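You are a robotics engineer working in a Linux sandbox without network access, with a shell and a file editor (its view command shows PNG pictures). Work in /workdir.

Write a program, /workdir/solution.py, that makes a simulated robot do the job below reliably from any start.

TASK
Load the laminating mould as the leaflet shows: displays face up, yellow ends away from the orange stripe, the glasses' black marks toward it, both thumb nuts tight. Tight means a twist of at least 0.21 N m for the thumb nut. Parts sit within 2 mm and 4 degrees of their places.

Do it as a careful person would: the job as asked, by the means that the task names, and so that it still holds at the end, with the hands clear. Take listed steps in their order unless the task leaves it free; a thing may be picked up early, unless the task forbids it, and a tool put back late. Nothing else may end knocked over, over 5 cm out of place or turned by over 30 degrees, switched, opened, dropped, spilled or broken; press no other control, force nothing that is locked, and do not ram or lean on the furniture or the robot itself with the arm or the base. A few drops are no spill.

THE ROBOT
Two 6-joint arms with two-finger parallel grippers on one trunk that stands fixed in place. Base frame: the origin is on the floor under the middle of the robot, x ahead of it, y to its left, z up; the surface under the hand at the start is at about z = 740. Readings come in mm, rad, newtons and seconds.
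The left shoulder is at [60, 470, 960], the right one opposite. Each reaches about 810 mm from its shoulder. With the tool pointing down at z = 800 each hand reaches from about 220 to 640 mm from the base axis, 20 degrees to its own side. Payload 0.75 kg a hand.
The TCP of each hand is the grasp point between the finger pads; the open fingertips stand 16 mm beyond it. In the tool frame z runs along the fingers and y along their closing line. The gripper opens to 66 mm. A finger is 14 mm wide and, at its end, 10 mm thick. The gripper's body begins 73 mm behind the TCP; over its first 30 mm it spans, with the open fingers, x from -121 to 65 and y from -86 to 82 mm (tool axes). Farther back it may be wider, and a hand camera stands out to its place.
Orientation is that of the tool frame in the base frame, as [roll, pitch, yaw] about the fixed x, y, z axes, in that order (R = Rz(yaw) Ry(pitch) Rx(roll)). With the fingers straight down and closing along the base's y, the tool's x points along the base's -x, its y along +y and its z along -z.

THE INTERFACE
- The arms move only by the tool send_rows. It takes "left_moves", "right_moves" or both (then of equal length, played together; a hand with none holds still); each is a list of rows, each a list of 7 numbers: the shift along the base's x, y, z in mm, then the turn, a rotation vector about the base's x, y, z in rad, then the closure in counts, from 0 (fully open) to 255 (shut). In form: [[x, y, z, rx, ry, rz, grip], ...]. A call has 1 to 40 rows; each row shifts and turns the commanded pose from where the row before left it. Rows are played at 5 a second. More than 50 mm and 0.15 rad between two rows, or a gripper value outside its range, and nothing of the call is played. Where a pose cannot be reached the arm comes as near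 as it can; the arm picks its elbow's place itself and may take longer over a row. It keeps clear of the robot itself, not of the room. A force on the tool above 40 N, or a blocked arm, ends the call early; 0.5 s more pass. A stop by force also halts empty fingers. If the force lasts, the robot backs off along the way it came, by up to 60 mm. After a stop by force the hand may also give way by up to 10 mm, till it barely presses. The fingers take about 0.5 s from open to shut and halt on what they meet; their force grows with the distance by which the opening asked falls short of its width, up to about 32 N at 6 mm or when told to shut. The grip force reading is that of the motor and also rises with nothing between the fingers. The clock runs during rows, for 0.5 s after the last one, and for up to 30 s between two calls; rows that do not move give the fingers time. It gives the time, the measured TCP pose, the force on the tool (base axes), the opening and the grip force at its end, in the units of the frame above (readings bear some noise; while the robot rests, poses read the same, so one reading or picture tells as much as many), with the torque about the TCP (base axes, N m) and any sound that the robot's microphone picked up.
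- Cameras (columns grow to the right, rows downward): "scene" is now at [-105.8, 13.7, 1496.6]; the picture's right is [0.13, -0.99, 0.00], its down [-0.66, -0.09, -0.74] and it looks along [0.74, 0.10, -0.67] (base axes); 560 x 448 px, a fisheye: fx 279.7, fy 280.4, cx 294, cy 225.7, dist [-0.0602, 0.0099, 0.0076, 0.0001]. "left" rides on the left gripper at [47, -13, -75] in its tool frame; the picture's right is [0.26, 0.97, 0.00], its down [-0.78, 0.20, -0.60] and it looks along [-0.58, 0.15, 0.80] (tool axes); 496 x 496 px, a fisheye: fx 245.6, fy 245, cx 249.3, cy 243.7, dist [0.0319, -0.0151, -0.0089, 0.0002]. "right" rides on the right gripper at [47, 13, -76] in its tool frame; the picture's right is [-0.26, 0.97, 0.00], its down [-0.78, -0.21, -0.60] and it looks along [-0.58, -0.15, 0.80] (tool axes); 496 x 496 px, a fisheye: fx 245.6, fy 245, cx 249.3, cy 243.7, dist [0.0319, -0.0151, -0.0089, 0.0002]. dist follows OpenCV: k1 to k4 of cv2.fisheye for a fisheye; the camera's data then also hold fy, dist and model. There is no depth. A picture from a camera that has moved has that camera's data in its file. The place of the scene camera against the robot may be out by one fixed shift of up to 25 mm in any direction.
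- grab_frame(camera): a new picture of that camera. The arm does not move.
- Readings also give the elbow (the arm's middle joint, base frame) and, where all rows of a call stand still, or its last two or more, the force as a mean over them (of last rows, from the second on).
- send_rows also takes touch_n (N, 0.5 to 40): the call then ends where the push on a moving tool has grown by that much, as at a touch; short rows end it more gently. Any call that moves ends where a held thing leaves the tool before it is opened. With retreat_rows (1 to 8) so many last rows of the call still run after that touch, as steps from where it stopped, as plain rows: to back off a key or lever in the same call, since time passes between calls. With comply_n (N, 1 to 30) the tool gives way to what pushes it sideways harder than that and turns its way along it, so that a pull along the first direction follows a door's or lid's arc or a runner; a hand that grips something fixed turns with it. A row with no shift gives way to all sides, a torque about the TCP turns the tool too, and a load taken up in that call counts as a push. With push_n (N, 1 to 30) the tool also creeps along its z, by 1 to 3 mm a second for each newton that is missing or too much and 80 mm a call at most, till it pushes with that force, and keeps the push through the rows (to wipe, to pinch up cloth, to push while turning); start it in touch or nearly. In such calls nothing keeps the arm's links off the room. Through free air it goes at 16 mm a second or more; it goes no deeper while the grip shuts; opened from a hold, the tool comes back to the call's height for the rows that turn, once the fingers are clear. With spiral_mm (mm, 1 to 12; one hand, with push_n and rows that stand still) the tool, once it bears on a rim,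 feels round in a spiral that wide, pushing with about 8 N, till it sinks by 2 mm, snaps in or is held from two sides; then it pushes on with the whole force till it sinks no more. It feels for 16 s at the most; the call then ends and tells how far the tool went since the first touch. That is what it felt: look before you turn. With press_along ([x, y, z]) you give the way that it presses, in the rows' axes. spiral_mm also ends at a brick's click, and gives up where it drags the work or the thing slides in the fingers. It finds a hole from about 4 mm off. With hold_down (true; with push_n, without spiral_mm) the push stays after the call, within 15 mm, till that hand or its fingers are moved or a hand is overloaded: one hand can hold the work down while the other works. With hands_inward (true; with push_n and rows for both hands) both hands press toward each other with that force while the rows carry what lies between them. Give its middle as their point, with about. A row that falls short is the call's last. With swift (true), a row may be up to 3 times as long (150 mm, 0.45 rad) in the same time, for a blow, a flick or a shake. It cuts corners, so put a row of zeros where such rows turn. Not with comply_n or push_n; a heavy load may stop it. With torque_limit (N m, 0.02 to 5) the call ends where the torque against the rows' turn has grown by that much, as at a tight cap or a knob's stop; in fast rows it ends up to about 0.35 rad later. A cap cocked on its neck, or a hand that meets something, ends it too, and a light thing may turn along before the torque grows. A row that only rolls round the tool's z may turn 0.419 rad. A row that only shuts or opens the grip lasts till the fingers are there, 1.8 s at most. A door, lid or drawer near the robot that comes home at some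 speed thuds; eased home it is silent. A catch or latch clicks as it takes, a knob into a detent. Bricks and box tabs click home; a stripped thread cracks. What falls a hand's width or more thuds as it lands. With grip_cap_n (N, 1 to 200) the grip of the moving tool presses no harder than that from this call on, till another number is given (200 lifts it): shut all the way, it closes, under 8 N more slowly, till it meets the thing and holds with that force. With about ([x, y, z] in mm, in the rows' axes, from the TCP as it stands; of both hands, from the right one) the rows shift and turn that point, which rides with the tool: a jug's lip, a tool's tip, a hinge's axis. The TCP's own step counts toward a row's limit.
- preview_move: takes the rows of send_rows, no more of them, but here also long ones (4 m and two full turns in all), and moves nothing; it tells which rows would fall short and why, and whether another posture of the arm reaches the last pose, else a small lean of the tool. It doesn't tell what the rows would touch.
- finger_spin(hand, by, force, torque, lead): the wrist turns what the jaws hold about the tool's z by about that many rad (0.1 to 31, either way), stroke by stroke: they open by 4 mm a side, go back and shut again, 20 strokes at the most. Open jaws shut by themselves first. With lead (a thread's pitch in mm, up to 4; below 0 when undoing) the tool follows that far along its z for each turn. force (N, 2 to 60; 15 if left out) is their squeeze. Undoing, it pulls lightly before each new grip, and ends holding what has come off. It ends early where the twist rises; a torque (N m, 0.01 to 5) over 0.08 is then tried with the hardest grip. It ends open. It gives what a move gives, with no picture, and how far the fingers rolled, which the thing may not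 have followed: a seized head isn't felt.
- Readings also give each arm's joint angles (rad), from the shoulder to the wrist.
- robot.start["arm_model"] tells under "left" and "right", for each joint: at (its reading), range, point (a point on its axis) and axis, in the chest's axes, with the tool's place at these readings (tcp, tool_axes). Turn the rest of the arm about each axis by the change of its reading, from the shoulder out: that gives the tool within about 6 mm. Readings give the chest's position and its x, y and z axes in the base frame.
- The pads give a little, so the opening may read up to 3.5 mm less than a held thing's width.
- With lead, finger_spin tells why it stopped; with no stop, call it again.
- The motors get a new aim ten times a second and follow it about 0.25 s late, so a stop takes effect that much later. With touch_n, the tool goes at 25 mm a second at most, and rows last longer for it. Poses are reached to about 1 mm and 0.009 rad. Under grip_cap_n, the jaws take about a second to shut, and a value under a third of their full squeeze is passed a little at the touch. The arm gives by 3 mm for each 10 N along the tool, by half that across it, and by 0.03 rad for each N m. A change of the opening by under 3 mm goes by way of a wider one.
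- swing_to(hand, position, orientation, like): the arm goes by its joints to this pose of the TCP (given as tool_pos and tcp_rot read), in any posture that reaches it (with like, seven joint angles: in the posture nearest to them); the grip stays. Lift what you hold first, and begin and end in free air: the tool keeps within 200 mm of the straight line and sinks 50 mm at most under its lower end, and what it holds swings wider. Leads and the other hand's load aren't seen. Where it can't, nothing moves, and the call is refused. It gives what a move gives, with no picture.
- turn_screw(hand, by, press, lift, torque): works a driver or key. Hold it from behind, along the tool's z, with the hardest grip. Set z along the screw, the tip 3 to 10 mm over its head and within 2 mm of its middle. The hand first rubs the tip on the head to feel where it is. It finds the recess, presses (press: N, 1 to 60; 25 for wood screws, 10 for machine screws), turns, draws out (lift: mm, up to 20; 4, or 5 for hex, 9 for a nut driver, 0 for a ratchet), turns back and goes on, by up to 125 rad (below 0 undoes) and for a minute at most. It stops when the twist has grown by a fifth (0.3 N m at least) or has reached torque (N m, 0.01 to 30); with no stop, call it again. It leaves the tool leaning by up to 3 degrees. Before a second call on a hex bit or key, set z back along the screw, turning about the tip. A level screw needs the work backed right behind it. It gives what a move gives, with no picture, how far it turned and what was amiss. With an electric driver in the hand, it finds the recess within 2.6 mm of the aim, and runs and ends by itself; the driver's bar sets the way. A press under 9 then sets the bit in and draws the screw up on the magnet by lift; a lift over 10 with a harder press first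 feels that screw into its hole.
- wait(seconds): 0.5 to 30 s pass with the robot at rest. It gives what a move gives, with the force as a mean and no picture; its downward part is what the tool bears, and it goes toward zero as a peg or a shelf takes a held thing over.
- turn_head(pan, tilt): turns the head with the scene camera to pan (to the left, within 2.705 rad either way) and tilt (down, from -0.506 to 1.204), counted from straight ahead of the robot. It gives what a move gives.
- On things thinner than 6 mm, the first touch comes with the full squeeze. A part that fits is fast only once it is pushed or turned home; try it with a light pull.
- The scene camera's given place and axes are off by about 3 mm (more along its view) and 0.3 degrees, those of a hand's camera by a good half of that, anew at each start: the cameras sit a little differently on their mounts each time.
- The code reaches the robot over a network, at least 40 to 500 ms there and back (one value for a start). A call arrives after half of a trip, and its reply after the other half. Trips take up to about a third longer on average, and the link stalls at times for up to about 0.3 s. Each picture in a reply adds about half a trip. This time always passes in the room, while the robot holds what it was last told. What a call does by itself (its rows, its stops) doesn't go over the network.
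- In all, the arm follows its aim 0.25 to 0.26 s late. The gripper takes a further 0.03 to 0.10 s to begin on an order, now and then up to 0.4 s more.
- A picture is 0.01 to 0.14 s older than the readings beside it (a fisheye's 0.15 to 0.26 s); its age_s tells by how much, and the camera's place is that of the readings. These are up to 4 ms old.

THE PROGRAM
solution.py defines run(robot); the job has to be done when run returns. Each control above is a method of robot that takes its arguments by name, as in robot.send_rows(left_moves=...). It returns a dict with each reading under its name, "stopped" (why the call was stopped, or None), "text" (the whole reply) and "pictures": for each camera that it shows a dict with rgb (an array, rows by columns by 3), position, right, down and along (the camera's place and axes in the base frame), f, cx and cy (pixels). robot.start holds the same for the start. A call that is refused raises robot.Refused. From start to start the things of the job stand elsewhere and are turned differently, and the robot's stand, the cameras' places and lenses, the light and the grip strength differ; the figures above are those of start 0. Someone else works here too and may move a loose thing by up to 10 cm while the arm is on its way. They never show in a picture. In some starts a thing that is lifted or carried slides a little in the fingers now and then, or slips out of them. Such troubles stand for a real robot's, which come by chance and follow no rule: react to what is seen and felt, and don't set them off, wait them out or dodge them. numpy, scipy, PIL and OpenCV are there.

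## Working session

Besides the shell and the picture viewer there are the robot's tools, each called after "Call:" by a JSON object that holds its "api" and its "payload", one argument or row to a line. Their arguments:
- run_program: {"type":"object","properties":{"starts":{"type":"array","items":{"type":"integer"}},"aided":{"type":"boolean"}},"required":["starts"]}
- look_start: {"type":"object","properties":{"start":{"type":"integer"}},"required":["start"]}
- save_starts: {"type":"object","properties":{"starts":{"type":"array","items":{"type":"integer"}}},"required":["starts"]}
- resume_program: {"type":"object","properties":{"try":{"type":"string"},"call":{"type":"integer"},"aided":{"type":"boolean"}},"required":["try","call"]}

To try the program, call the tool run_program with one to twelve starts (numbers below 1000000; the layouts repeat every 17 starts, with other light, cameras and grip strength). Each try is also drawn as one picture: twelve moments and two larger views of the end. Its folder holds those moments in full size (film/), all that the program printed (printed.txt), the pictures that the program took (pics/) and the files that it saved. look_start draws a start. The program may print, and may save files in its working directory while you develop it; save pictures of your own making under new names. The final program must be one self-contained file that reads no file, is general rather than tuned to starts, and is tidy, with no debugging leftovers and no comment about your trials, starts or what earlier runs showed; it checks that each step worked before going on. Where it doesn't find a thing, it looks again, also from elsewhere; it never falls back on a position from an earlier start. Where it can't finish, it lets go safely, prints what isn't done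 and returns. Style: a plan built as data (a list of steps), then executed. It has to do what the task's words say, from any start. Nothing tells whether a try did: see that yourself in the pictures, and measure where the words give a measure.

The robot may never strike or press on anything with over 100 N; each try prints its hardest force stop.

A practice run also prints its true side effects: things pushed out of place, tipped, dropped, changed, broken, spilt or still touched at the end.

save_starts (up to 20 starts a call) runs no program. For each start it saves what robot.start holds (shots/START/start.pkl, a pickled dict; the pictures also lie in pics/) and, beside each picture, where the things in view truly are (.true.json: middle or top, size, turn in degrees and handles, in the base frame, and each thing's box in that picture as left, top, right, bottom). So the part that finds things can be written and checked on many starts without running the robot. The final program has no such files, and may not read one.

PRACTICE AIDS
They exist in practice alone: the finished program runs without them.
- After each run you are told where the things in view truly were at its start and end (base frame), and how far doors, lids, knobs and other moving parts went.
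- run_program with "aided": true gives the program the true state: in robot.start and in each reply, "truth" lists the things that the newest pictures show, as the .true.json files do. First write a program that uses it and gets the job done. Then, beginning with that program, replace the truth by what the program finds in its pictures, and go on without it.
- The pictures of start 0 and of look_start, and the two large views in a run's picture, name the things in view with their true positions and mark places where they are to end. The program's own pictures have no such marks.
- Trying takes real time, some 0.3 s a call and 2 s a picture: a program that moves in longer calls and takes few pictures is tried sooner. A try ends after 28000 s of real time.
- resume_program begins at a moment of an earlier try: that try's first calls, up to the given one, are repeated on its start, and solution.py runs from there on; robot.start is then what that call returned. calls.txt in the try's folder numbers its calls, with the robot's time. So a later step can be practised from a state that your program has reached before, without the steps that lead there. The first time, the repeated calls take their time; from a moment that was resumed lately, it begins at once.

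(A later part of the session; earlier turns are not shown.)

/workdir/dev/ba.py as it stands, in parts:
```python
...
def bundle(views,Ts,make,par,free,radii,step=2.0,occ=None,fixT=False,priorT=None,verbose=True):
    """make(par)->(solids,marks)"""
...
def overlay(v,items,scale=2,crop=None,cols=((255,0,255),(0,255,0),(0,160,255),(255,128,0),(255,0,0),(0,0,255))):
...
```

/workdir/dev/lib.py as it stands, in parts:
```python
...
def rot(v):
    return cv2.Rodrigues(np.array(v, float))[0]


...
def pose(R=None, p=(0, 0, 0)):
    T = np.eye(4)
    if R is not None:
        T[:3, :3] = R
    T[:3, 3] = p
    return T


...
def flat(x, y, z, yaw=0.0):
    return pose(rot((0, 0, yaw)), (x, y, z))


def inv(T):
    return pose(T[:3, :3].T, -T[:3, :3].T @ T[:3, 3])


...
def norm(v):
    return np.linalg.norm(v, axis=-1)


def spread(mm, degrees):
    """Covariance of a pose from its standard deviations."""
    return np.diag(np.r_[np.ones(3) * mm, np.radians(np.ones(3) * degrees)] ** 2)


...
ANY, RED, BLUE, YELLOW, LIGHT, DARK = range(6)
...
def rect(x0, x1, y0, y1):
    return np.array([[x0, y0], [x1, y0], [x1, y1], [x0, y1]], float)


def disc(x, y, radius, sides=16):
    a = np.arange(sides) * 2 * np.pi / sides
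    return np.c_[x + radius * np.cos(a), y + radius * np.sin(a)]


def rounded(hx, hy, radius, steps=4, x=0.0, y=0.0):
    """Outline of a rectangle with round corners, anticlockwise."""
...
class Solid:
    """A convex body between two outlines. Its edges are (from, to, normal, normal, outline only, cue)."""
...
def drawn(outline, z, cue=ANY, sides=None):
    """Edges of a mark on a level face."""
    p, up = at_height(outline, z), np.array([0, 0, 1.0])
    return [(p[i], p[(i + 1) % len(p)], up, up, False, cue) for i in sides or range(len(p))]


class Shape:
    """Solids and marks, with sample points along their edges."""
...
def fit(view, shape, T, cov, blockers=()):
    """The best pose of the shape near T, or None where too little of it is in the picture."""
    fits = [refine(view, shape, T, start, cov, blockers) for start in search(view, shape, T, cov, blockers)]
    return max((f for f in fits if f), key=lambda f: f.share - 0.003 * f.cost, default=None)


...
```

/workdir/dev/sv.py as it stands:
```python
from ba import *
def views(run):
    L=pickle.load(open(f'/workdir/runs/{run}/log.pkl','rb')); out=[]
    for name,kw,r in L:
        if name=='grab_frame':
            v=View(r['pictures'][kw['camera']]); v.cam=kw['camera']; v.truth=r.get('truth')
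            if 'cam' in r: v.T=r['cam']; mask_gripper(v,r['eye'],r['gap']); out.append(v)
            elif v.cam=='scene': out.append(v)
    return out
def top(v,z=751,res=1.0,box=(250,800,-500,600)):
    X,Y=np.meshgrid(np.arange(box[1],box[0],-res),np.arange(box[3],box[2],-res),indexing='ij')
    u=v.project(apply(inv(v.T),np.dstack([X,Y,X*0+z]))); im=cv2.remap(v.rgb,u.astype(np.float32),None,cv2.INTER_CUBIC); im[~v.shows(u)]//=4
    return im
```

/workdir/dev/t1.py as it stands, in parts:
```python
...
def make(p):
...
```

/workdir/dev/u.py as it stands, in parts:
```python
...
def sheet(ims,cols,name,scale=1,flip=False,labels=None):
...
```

View /workdir/pics/a.png

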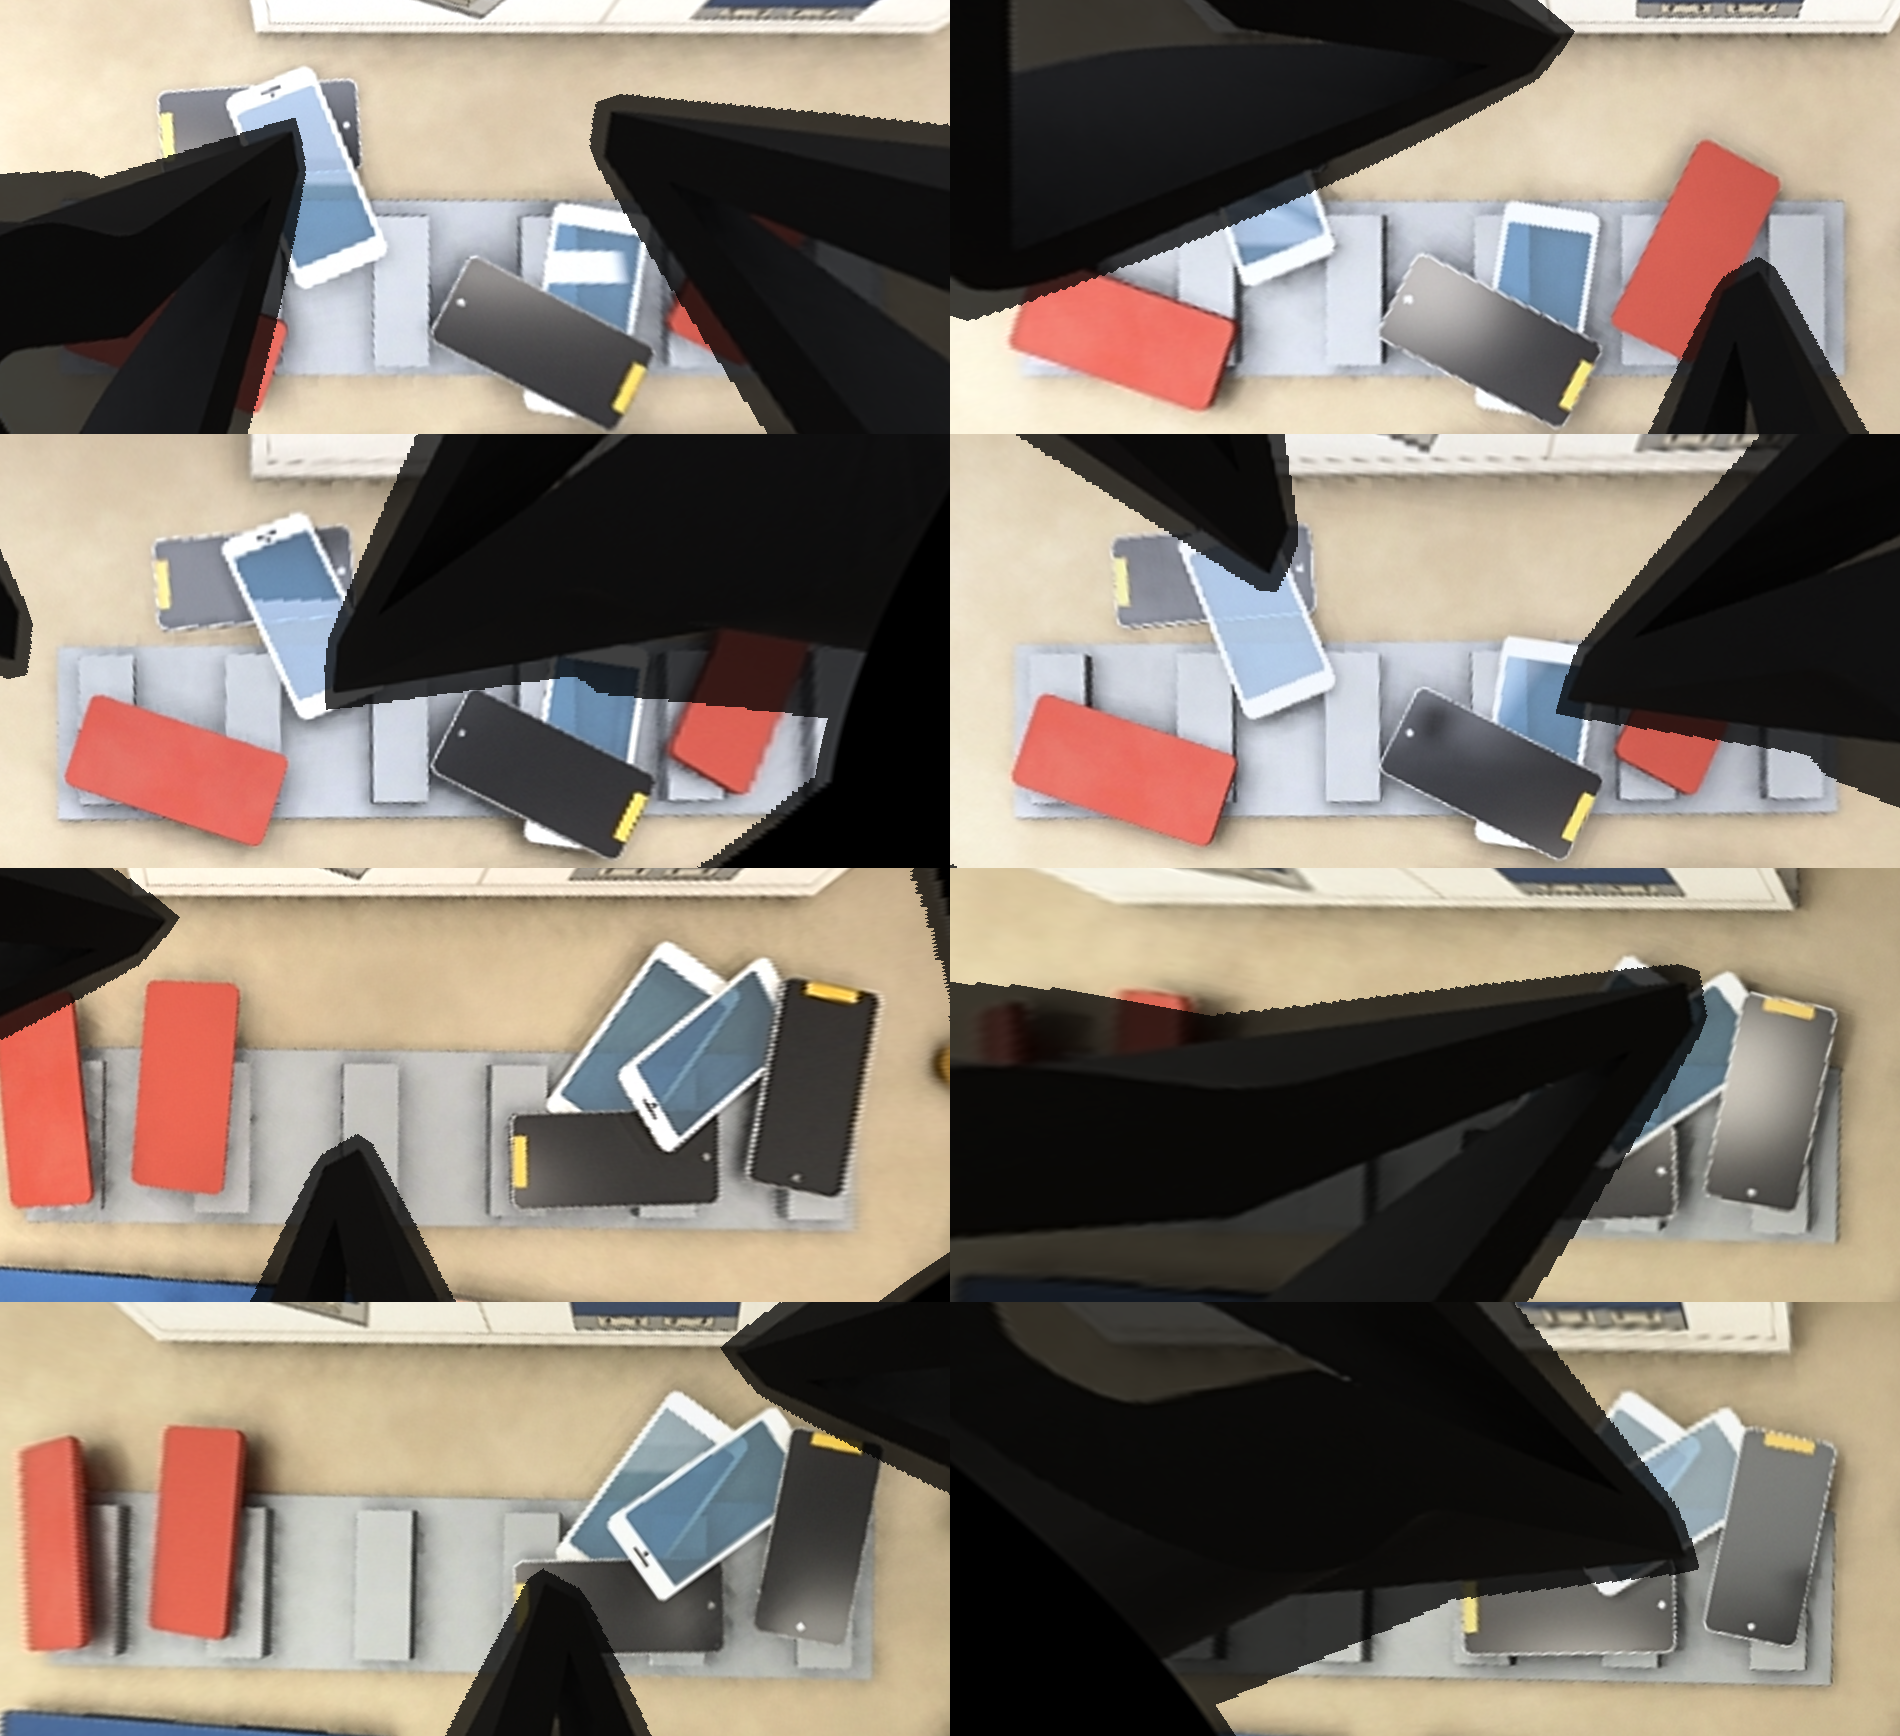

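```bash
cd /workdir/dev; cat > t12.py <<'E'
from sv import *
V=views('007_start1')[1:]; V5=views('007_start5')[1:]
def go(items,make,par,fixed,radii,sp,minsup=150,crop=170):
    S=Shape(*make(par),step=1.5); VV=[];Ts=[]
    for vs,W in items:
        for v in vs:
            T=inv(v.T)@W
            if norm(T[:3,3])>330: continue
            f=fit(v,S,T,sp); v.maps={}
            if f and f.share>0.45 and f.support>minsup: VV.append(v); Ts.append(f.T); print('%.2f'%f.share,end=' ')
    Ts,par=bundle(VV,Ts,make,par,[k for k in par if k not in fixed],radii,step=1.5)
    S=Shape(*make(par),step=1.5); o=np.argsort([norm(T[:3,3]) for T in Ts])
    return [overlay(VV[i],[(S,Ts[i])],3,crop) for i in o[:4]]
r=np.radians; sp=spread([4,4,1],[1,1,2])
def pad(p): return [Solid(rounded(p['X'],p['Y'],p['r']),0,p['h'],edges='rim foot',cue=RED)],[]
ims=go([(V,flat(537,432,751,r(161)))],pad,dict(X=29,Y=63,r=6,h=4),('Y',),[3,2,2,1.5],sp)
def disp(p): return [Solid(rounded(29,63,p['r']),0,2,edges='')],drawn(rounded(p['X'],p['Y'],p['r']-.8),2,DARK)+drawn(rect(-p['tx'],p['tx'],p['t0'],p['t1']),2,YELLOW)+drawn(disc(0,p['dy'],p['dr'],8),2,LIGHT)
for s in (0,180): 
    try: ims+=go([(V,flat(533,211,752.5,r(-27+s))),(V5,flat(602,-218,751,r(78+s)))],disp,dict(X=28.3,Y=62.3,r=6,tx=15,t0=-62,t1=-55,dy=53,dr=2.2),('Y',),[3,2,2,1.5],sp)[:2]
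    except Exception as e: print(e)
def glass(p): return [Solid(rounded(p['X'],p['Y'],p['r']),0,1,edges='rim',cue=LIGHT)],drawn(rect(-p['wx'],p['wx'],p['w0'],p['w1']),1,DARK)+drawn(rect(-p['mx'],p['mx'],p['m0'],p['m1']),1,DARK)
W=flat(634,354,748.5,r(-68))
ims+=go([(V,W@pose(rot([-r(6),0,0]))),(V5,flat(622,-157,755,r(34)))],glass,dict(X=29,Y=63,r=6,wx=26,w0=-52,w1=52,mx=6,m0=56,m1=58.5),('Y',),[3,2,2,1.5],spread([4,4,2],[5,5,2]))
def rest(p):
    s=[Solid(rect(-p['X'],p['X'],-p['Y'],p['Y']),0,p['h'],cue=BLUE,edges='top')]
    for k in np.arange(6)-2.5: s.append(Solid(rect(k*p['p']-p['w'],k*p['p']+p['w'],-p['l'],p['l']),p['h'],11))
    return s,[]
par=dict(X=258,Y=55,h=3,p=88.5,w=16.5,l=45); S=Shape(*rest(par)); VV=[];Ts=[]
for vs,W in ((V,flat(563,250,740,-np.pi/2)),(V5,flat(585,12,740,r(-90.5)))):
    for v in vs:
        f=fit(v,S,inv(v.T)@W,spread([8,8,1],[.2,.2,2])); v.maps={}
        if f and f.share>0.25 and f.support>400: VV.append(v); Ts.append(f.T); print('%.2f'%f.share,(v.T@f.T)[:3,3].round(),end=' ')
Ts,par=bundle(VV,Ts,rest,par,list(par),[3,2,2,1.5],fixT=True)
sheet(ims,4,'a')
E
python t12.py
```

```text
0.95 0.96 0.96 {'X': '29.10(0.11)', 'r': '6.55(0.28)', 'h': '1.53(0.64)'}
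[0.1  0.13 0.08]
0.80 0.77 0.85 0.79 0.86 0.72 0.88 0.82 0.86 {'X': '27.96(0.08)', 'r': '6.12(0.19)', 'tx': '15.28(0.09)', 't0': '-62.38(0.10)', 't1': '-54.79(0.09)', 'dy': '55.47(0.11)', 'dr': '2.08(0.07)'}
[0.13 0.23 0.13 0.26 0.2  0.39 0.13 0.18 0.13]
0.66 0.61 0.69 0.56 0.72 0.55 0.70 0.65 0.71 {'X': '28.16(0.08)', 'r': '5.83(0.19)', 'tx': '14.04(0.31)', 't0': '-62.27(0.07)', 't1': '-53.70(0.12)', 'dy': '55.09(0.18)', 'dr': '0.10(0.14)'}
[0.11 0.23 0.11 0.3  0.16 0.29 0.12 0.16 0.1 ]
0.70 0.81 0.89 0.73 0.67 0.66 {'X': '29.24(0.07)', 'r': '6.49(0.28)', 'wx': '25.63(0.07)', 'w0': '-50.22(0.14)', 'w1': '50.56(0.11)', 'mx': '6.71(0.18)', 'm0': '55.57(0.14)', 'm1': '57.96(0.14)'}
[0.19 0.14 0.09 0.07 0.18 0.15]
0.51 [563. 253. 736.] 0.55 [565. 254. 738.] 0.47 [566. 254. 740.] 0.46 [566. 255. 738.] 0.49 [566. 255. 739.] 0.56 [565. 253. 740.] 0.58 [565. 255. 741.] 0.56 [563. 246. 740.] 0.50 [563. 247. 738.] 0.49 [577.   4. 741.] 0.50 [575.   3. 738.] 0.44 [578.   9. 737.] 0.70 [573.   4. 740.] 0.52 [569.  -2. 737.] 0.58 [569.  -1. 737.] 0.50 [569.  -6. 740.] 0.45 [569.  -2. 738.] {'X': '255.86(0.07)', 'Y': '53.55(0.02)', 'h': '4.33(0.04)', 'p': '88.55(0.01)', 'w': '16.44(0.01)', 'l': '45.20(0.02)'}
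[0.44 0.3  0.25 0.39 0.29 0.25 0.22 0.22 0.26 0.29 0.33 0.61 0.23 0.19 0.21 0.22 0.38]
```

View /workdir/pics/a.png

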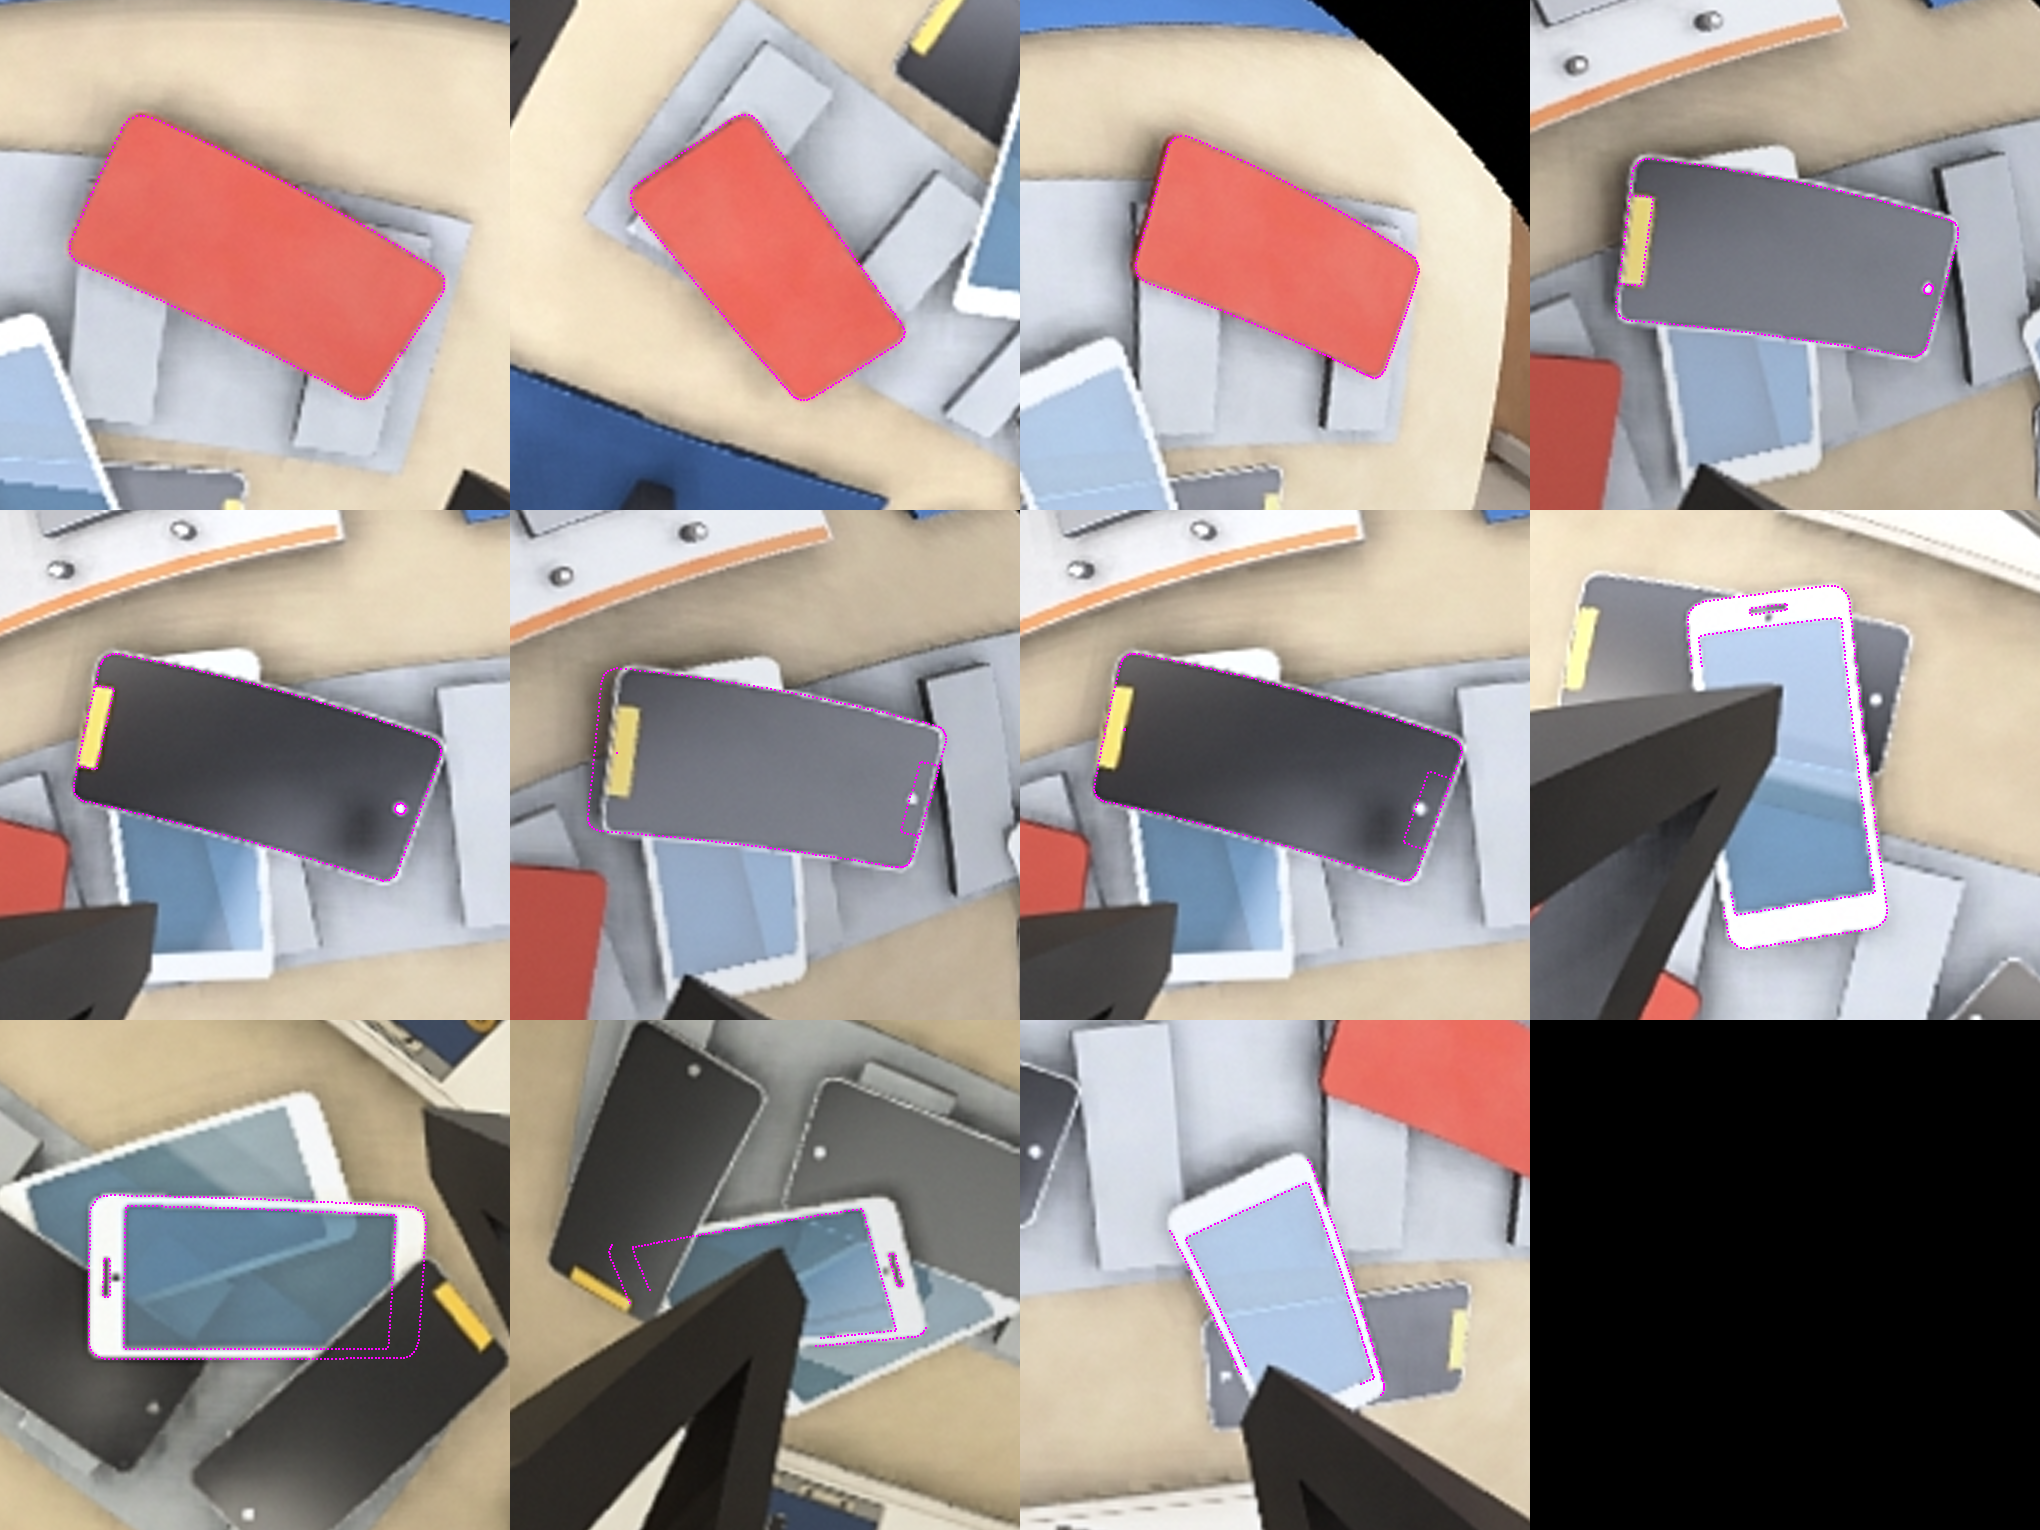

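```bash
cd /workdir && wc -l src/*.py dev/*.py && ls runs shots
```

```text
    87 src/10_math.py
   114 src/20_solids.py
    42 src/25_parts.py
    70 src/30_view.py
    43 src/32_fingers.py
   130 src/35_fit.py
    88 src/40_linkage.py
    50 src/45_belief.py
   164 src/50_arm.py
    84 dev/ba.py
     5 dev/build.py
    31 dev/e1.py
    46 dev/e2.py
    20 dev/head.py
    38 dev/kin.py
    17 dev/layouts.py
   788 dev/lib.py
    40 dev/reach.py
    19 dev/rec.py
    22 dev/replay.py
    13 dev/sv.py
    26 dev/t1.py
    20 dev/t10.py
    33 dev/t11.py
    34 dev/t12.py
    44 dev/t2.py
    36 dev/t3.py
    17 dev/t4.py
    28 dev/t5.py
    18 dev/t6.py
    25 dev/t7.py
    12 dev/t8.py
    33 dev/t9.py
    24 dev/u.py
  2261 total
runs:
002_start1
003_start1
004_start1
005_start1
006_start1
006_start2
006_start3
006_start4
007_start1
007_start5

shots:
0
1
10
11
12
13
14
15
16
2
3
4
5
6
7
8
9
```

```bash
cd /workdir && cat src/10_math.py src/20_solids.py src/25_parts.py src/30_view.py
```

```text
import itertools
from dataclasses import dataclass, field

import cv2
import numpy as np
from scipy.spatial.transform import Rotation

TABLE, OPEN = 740.0, 66.0
HANDS = ("left", "right")
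DOWN = np.diag([-1.0, 1.0, -1.0])


# ---------------------------------------------------------------- rigid motions

def rot(v):
    return cv2.Rodrigues(np.array(v, float))[0]


def rotvec(R):
    return Rotation.from_matrix(R).as_rotvec()


def pose(R=None, p=(0, 0, 0)):
    T = np.eye(4)
    if R is not None:
        T[:3, :3] = R
    T[:3, 3] = p
    return T


def shift(x=0.0, y=0.0, z=0.0):
    return pose(None, (x, y, z))


def flat(x, y, z, yaw=0.0):
    return pose(rot((0, 0, yaw)), (x, y, z))


def inv(T):
    return pose(T[:3, :3].T, -T[:3, :3].T @ T[:3, 3])


def apply(T, points):
    return np.asarray(points, float) @ T[:3, :3].T + T[:3, 3]


def nudge(d):
    """The pose made of the shift d[:3] and the turn d[3:]."""
    return pose(rot(d[3:]), d[:3])


def between(A, B):
    """The d for which A @ nudge(d) is B."""
    D = inv(A) @ B
    return np.r_[D[:3, 3], rotvec(D[:3, :3])]


def adjoint(T):
    """Carries a small nudge of the frame T over to the frame in which T is given."""
    R = T[:3, :3]
    return np.block([[R, np.cross(T[:3, 3], R.T).T], [np.zeros((3, 3)), R]])


def yaw_of(T):
    return np.arctan2(T[1, 0], T[0, 0])


def tilt_of(T):
    return np.arccos(np.clip(T[2, 2], -1, 1))


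def wrap(angle):
    return (angle + np.pi) % (2 * np.pi) - np.pi


def unit(v):
    return v / np.maximum(np.linalg.norm(v, axis=-1, keepdims=True), 1e-9)


def norm(v):
    return np.linalg.norm(v, axis=-1)


def spread(mm, degrees):
    """Covariance of a pose from its standard deviations."""
    return np.diag(np.r_[np.ones(3) * mm, np.radians(np.ones(3) * degrees)] ** 2)


# ---------------------------------------------------------------- solid models

# What rises from outside to inside at an edge: any colour, or one mix of red, green and blue.
ANY, RED, BLUE, YELLOW, LIGHT, DARK = range(6)
MIXES = np.array([[0, 0, 0], [1, -1, 0], [-1.5, 0, 1.5], [0.75, 0.75, -1.5], [0.2, 0.3, 0.5], [-0.33, -0.33, -0.33]], np.float32)


def rect(x0, x1, y0, y1):
    return np.array([[x0, y0], [x1, y0], [x1, y1], [x0, y1]], float)


def disc(x, y, radius, sides=16):
    a = np.arange(sides) * 2 * np.pi / sides
    return np.c_[x + radius * np.cos(a), y + radius * np.sin(a)]


def rounded(hx, hy, radius, steps=4, x=0.0, y=0.0):
    """Outline of a rectangle with round corners, anticlockwise."""
    points = []
    for k, (sx, sy) in enumerate(((1, 1), (-1, 1), (-1, -1), (1, -1))):
        for a in (k + np.arange(steps + 1) / steps) * np.pi / 2:
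            points.append([x + sx * (hx - radius) + radius * np.cos(a),
                           y + sy * (hy - radius) + radius * np.sin(a)])
    return np.array(points)


def at_height(outline, z):
    return np.c_[outline, np.full(len(outline), float(z))]


class Solid:
    """A convex body between two outlines. Its edges are (from, to, normal, normal, outline only, cue)."""

    def __init__(self, low, z0, z1, high=None, edges="top side foot", cue=ANY):
        a, b = at_height(low, z0), at_height(low if high is None else high, z1)
        a2, b2 = np.roll(a, -1, 0), np.roll(b, -1, 0)
        sides = unit(np.cross(b2 - a, b - a2))
        sides *= np.sign(((a - np.r_[a, b].mean(0)) * sides).sum(1))[:, None]
        up = np.array([0, 0, 1.0])
        self.points = np.r_[a, b]
        normals = np.r_[sides, [up, -up]]
        self.planes = np.c_[normals, (self.points @ normals.T).max(0)]
        self.edges = []
        for i, n in enumerate(sides):
            if "top" in edges or "rim" in edges:
                self.edges.append((b[i], b2[i], up, n, "rim" in edges, cue))
            if "foot" in edges:
                self.edges.append((a[i], a2[i], -up, n, False, cue))
            if "side" in edges:
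                self.edges.append((a[i], b[i], sides[i - 1], n, sides[i - 1] @ n > 0.6, cue))


def drawn(outline, z, cue=ANY, sides=None):
    """Edges of a mark on a level face."""
    p, up = at_height(outline, z), np.array([0, 0, 1.0])
    return [(p[i], p[(i + 1) % len(p)], up, up, False, cue) for i in sides or range(len(p))]


class Shape:
    """Solids and marks, with sample points along their edges."""

    def __init__(self, solids, marks=(), step=2.0, counts=None):
        self.solids = solids
        self.planes = np.vstack([s.planes for s in solids])
        self.starts = np.cumsum([0] + [len(s.planes) for s in solids[:-1]])
        self.corners = np.vstack([s.points for s in solids])
        edges = [e for s in solids for e in s.edges] + list(marks)
        if not edges:
            return
        a, b, n1, n2, outline = (np.array([e[k] for e in edges]) for k in range(5))
        self.counts = np.ceil(norm(b - a) / step).astype(int) if counts is None else counts
        self.edge = np.repeat(np.arange(len(edges)), self.counts)
        t = np.concatenate([(np.arange(n) + 0.5) / n for n in self.counts])
        i = self.edge
        self.points = a[i] + t[:, None] * (b - a)[i]
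        self.along = unit(b - a)[i]
        self.length = (norm(b - a) / self.counts)[i]
        self.n1, self.n2, self.outline = n1[i], n2[i], outline[i]
        self.cue = np.array([e[5] for e in edges])[i]
        self.marked = (self.n1 * self.n2).sum(1) > 0.9999
        self.outward = unit(np.where(self.marked[:, None], np.cross(self.along, self.n1), self.n1 + self.n2))
        into1, into2 = np.cross(self.along, self.n1), np.cross(self.along, self.n2)
        into1 *= -np.sign((into1 * self.n2).sum(1))[:, None]
        into2 *= -np.sign((into2 * self.n1).sum(1))[:, None]
        covered = [self.depth(self.points + 0.2 * (n + into)) > 0 for n, into in ((self.n1, into1), (self.n2, into2))]
        beyond = [self.depth(self.points - 0.2 * (n + into)) > 0 for n, into in ((self.n1, into1), (self.n2, into2))]
        standing = self.depth(self.points + 0.2 * self.outward) > 0
        seam = (covered[0] & beyond[1] | covered[1] & beyond[0]) & ~standing
        self.real = self.marked | ~(seam | covered[0] & covered[1])
        self.hollow = standing & ~self.marked

    def depth(self, points):
        """How far each point lies inside the body (negative outside)."""
        out = points @ self.planes[:, :3].T - self.planes[:, 3]
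        return -np.maximum.reduceat(out, self.starts, axis=1).min(1)

    def hides(self, eye, points, margin=-0.1):
        """Whether the body, grown by the margin, lies between the eye and each point."""
        room = self.planes[:, 3] + margin - self.planes[:, :3] @ eye
        slope = (points - eye) @ self.planes[:, :3].T
        t = room / np.where(np.abs(slope) < 1e-9, 1e-9, slope)
        enter = np.maximum.reduceat(np.where(slope < 0, t, 0), self.starts, axis=1)
        leave = np.minimum.reduceat(np.where(slope >= 0, t, 1), self.starts, axis=1)
        return (enter < np.minimum(leave, 1)).any(1)

    def visible(self, eye):
        """Indices of the edge samples that face the eye and that the body itself does not hide."""
        sight = unit(eye - self.points)
        f1, f2 = (sight * self.n1).sum(1), (sight * self.n2).sum(1)
        facing = np.where(self.hollow, (f1 > 0) | (f2 > 0), np.where(self.outline, f1 * f2 < 0, (f1 > 0) | (f2 > 0)))
        i = np.flatnonzero(self.real & facing)
        return i[~self.hides(eye, self.points[i])]


# ---------------------------------------------------------------- the parts (mm; z = 0 is the underside)

# The mould's x runs along its long side, its y toward the orange stripe.
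DECK, BED, BAY, PIN_Y, STUD_X, STUD_TOP = 12.0, 22.0, 48.0, 70.35, 104.0, 53.0


def mould_shape():
    solids = [Solid(rect(-119, 119, -84.2, 84.2), 1.3, DECK, cue=BLUE)]
    for side in (-1, 1):
        x = side * BAY
        solids.append(Solid(rect(x - 24.9, x + 24.9, -55.9, 55.9), DECK, BED))
        solids.append(Solid(disc(side * STUD_X, 0, 3.95), DECK, 50.5, edges="rim side foot"))
        for pin in itertools.product((x - 22, x + 22), (-PIN_Y, PIN_Y)):
            solids.append(Solid(disc(*pin, 2.95, 12), DECK, 20.5, edges="side foot"))
            solids.append(Solid(disc(*pin, 2.95, 12), 20.5, 24.5, disc(*pin, 1.2, 12), edges="side rim"))
    return Shape(solids, drawn(rect(-119, 119, 79, 84.2), DECK, YELLOW, [0]))


def guide_shape():
    """The origin lies between the two holes; the arms point along y."""
    solids = [Solid(rect(-37, 37, -7, 7.2), 0, 18.6, cue=LIGHT),
              Solid(rect(-29.4, 29.4, 2.8, 7.2), 18.6, 21.6, rect(-29.4, 29.4, 2.8, 3.55))]
    for side in (-1, 1):
        arm, ridge = (rect(*sorted((side * inner, side * 37)), 7.2, 21.1) for inner in (29.4, 31.8))
        solids += [Solid(arm, 0, 18.6, cue=LIGHT), Solid(arm, 18.6, 21.7, ridge, cue=LIGHT)]
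    return Shape(solids, drawn(disc(-22, 0, 3.43), 18.6, DARK) + drawn(disc(22, 0, 3.43), 18.6, DARK), step=1.5)


def plate_shape():
    solids = [Solid(rect(-118, 118, -62, 62), 6, 12, cue=BLUE, edges="top side"),
              Solid(rounded(9.7, 31.8, 2, 2), 12, 37.8, edges="rim foot", cue=DARK)]
    solids += [Solid(rect(x - 27, x + 27, -54, 54), 0, 6, edges="") for x in (-BAY, BAY)]
    return Shape(solids, drawn(disc(-STUD_X, 0, 4.84), 12) + drawn(disc(STUD_X, 0, 4.84), 12))


def nut_shape():
    solids = [Solid(disc(0, 0, 15, 12), 4.7, 16, cue=YELLOW), Solid(disc(0, 0, 8, 12), 0, 4.7, edges="")]
    return Shape(solids, drawn(disc(0, 0, 4.5, 12), 16, DARK), step=1.5)


MOULD, GUIDE, PLATE, NUT = mould_shape(), guide_shape(), plate_shape(), nut_shape()

# ---------------------------------------------------------------- pictures

class View:
    """One picture, with its lens and the pose of its camera."""

    def __init__(self, picture):
        self.rgb = np.asarray(picture["rgb"])
        self.f = np.array([picture["f"], picture["fy"]], float)
        self.c = np.array([picture["cx"], picture["cy"]], float)
        self.k = np.array(picture["dist"], float)
        axes = np.array([picture["right"], picture["down"], picture["along"]]).T
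        self.T = pose(Rotation.from_matrix(axes).as_matrix(), picture["position"])
        self.image = cv2.GaussianBlur(self.rgb.astype(np.float32), (0, 0), 0.6)
        self.maps = {}
        lit = cv2.convexHull(cv2.findNonZero(cv2.medianBlur((self.rgb.max(2) > 40).astype(np.uint8), 5)))
        self.clear = np.zeros(self.rgb.shape[:2], np.uint8)
        cv2.circle(self.clear, tuple(int(v) for v in self.c), int(norm(lit[:, 0] - self.c).max()) - 4, 1, -1)
        self.clear[:3] = self.clear[-3:] = self.clear[:, :3] = self.clear[:, -3:] = 0

    def bend(self, angle):
        a = angle * angle
        return angle * (1 + a * (self.k[0] + a * (self.k[1] + a * (self.k[2] + a * self.k[3]))))

    def project(self, points):
        """Pixels of points that are given in the camera's frame."""
        r = np.maximum(np.hypot(points[..., 0], points[..., 1]), 1e-9)
        scale = self.bend(np.minimum(np.arctan2(r, points[..., 2]), 1.45)) / r
        return points[..., :2] * scale[..., None] * self.f + self.c

    def rays(self, pixels):
        m = (np.asarray(pixels, float) - self.c) / self.f
        r = np.maximum(norm(m), 1e-9)
        angles = np.linspace(0, 1.45, 300)
        angle = np.interp(r, self.bend(angles), angles)
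        return np.concatenate([m * (np.sin(angle) / r)[..., None], np.cos(angle)[..., None]], -1)

    def sample(self, pixels, image=None):
        grid = pixels.reshape(len(pixels), -1, 2).astype(np.float32)
        values = cv2.remap(self.image if image is None else image, grid, None, cv2.INTER_LINEAR)
        return values.reshape(pixels.shape[:-1] + values.shape[2:])

    def shows(self, pixels):
        h, w = self.clear.shape
        ij = np.rint(pixels).astype(int)
        return self.clear[np.clip(ij[..., 1], 0, h - 1), np.clip(ij[..., 0], 0, w - 1)] > 0

    def edge_maps(self, cue, blur):
        """For each of 16 inward directions, how near each pixel lies to an edge of that direction (0 to 255)."""
        if (cue, 0) not in self.maps:
            gx, gy = (cv2.Sobel(self.image, cv2.CV_32F, a, b) / 8 for a, b in ((1, 0), (0, 1)))
            if cue == ANY:
                xx, yy, xy = (gx * gx).mean(2), (gy * gy).mean(2), (gx * gy).mean(2)
                size, angle = np.sqrt(xx + yy), 0.5 * np.arctan2(2 * xy, xx - yy)
            else:
                gx, gy = gx @ MIXES[cue], gy @ MIXES[cue]
                size, angle = np.hypot(gx, gy), np.arctan2(gy, gx)
            x, y = np.meshgrid(*(np.arange(n, dtype=np.float32) for n in size.shape[::-1]))
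            ridge = self.clear > 0
            for s in (1, -1):
                ridge &= size >= cv2.remap(size, x + s * np.cos(angle), y + s * np.sin(angle), cv2.INTER_LINEAR)
            strength = ridge * size ** 2 / (size ** 2 + 4.0 ** 2)
            period = np.pi if cue == ANY else 2 * np.pi
            off = [np.abs((angle - k * np.pi / 8 + period / 2) % period - period / 2) for k in range(8 if cue == ANY else 16)]
            self.maps[cue, 0] = [(strength * np.clip(2.2 - 4 * o, 0, 1)).astype(np.float32) for o in off]
        if (cue, blur) not in self.maps:
            maps = [cv2.convertScaleAbs(cv2.GaussianBlur(m, (0, 0), blur), alpha=255 * 2.5 * blur) for m in self.maps[cue, 0]]
            self.maps[cue, blur] = np.array(maps * (2 if cue == ANY else 1))
        return self.maps[cue, blur]
```

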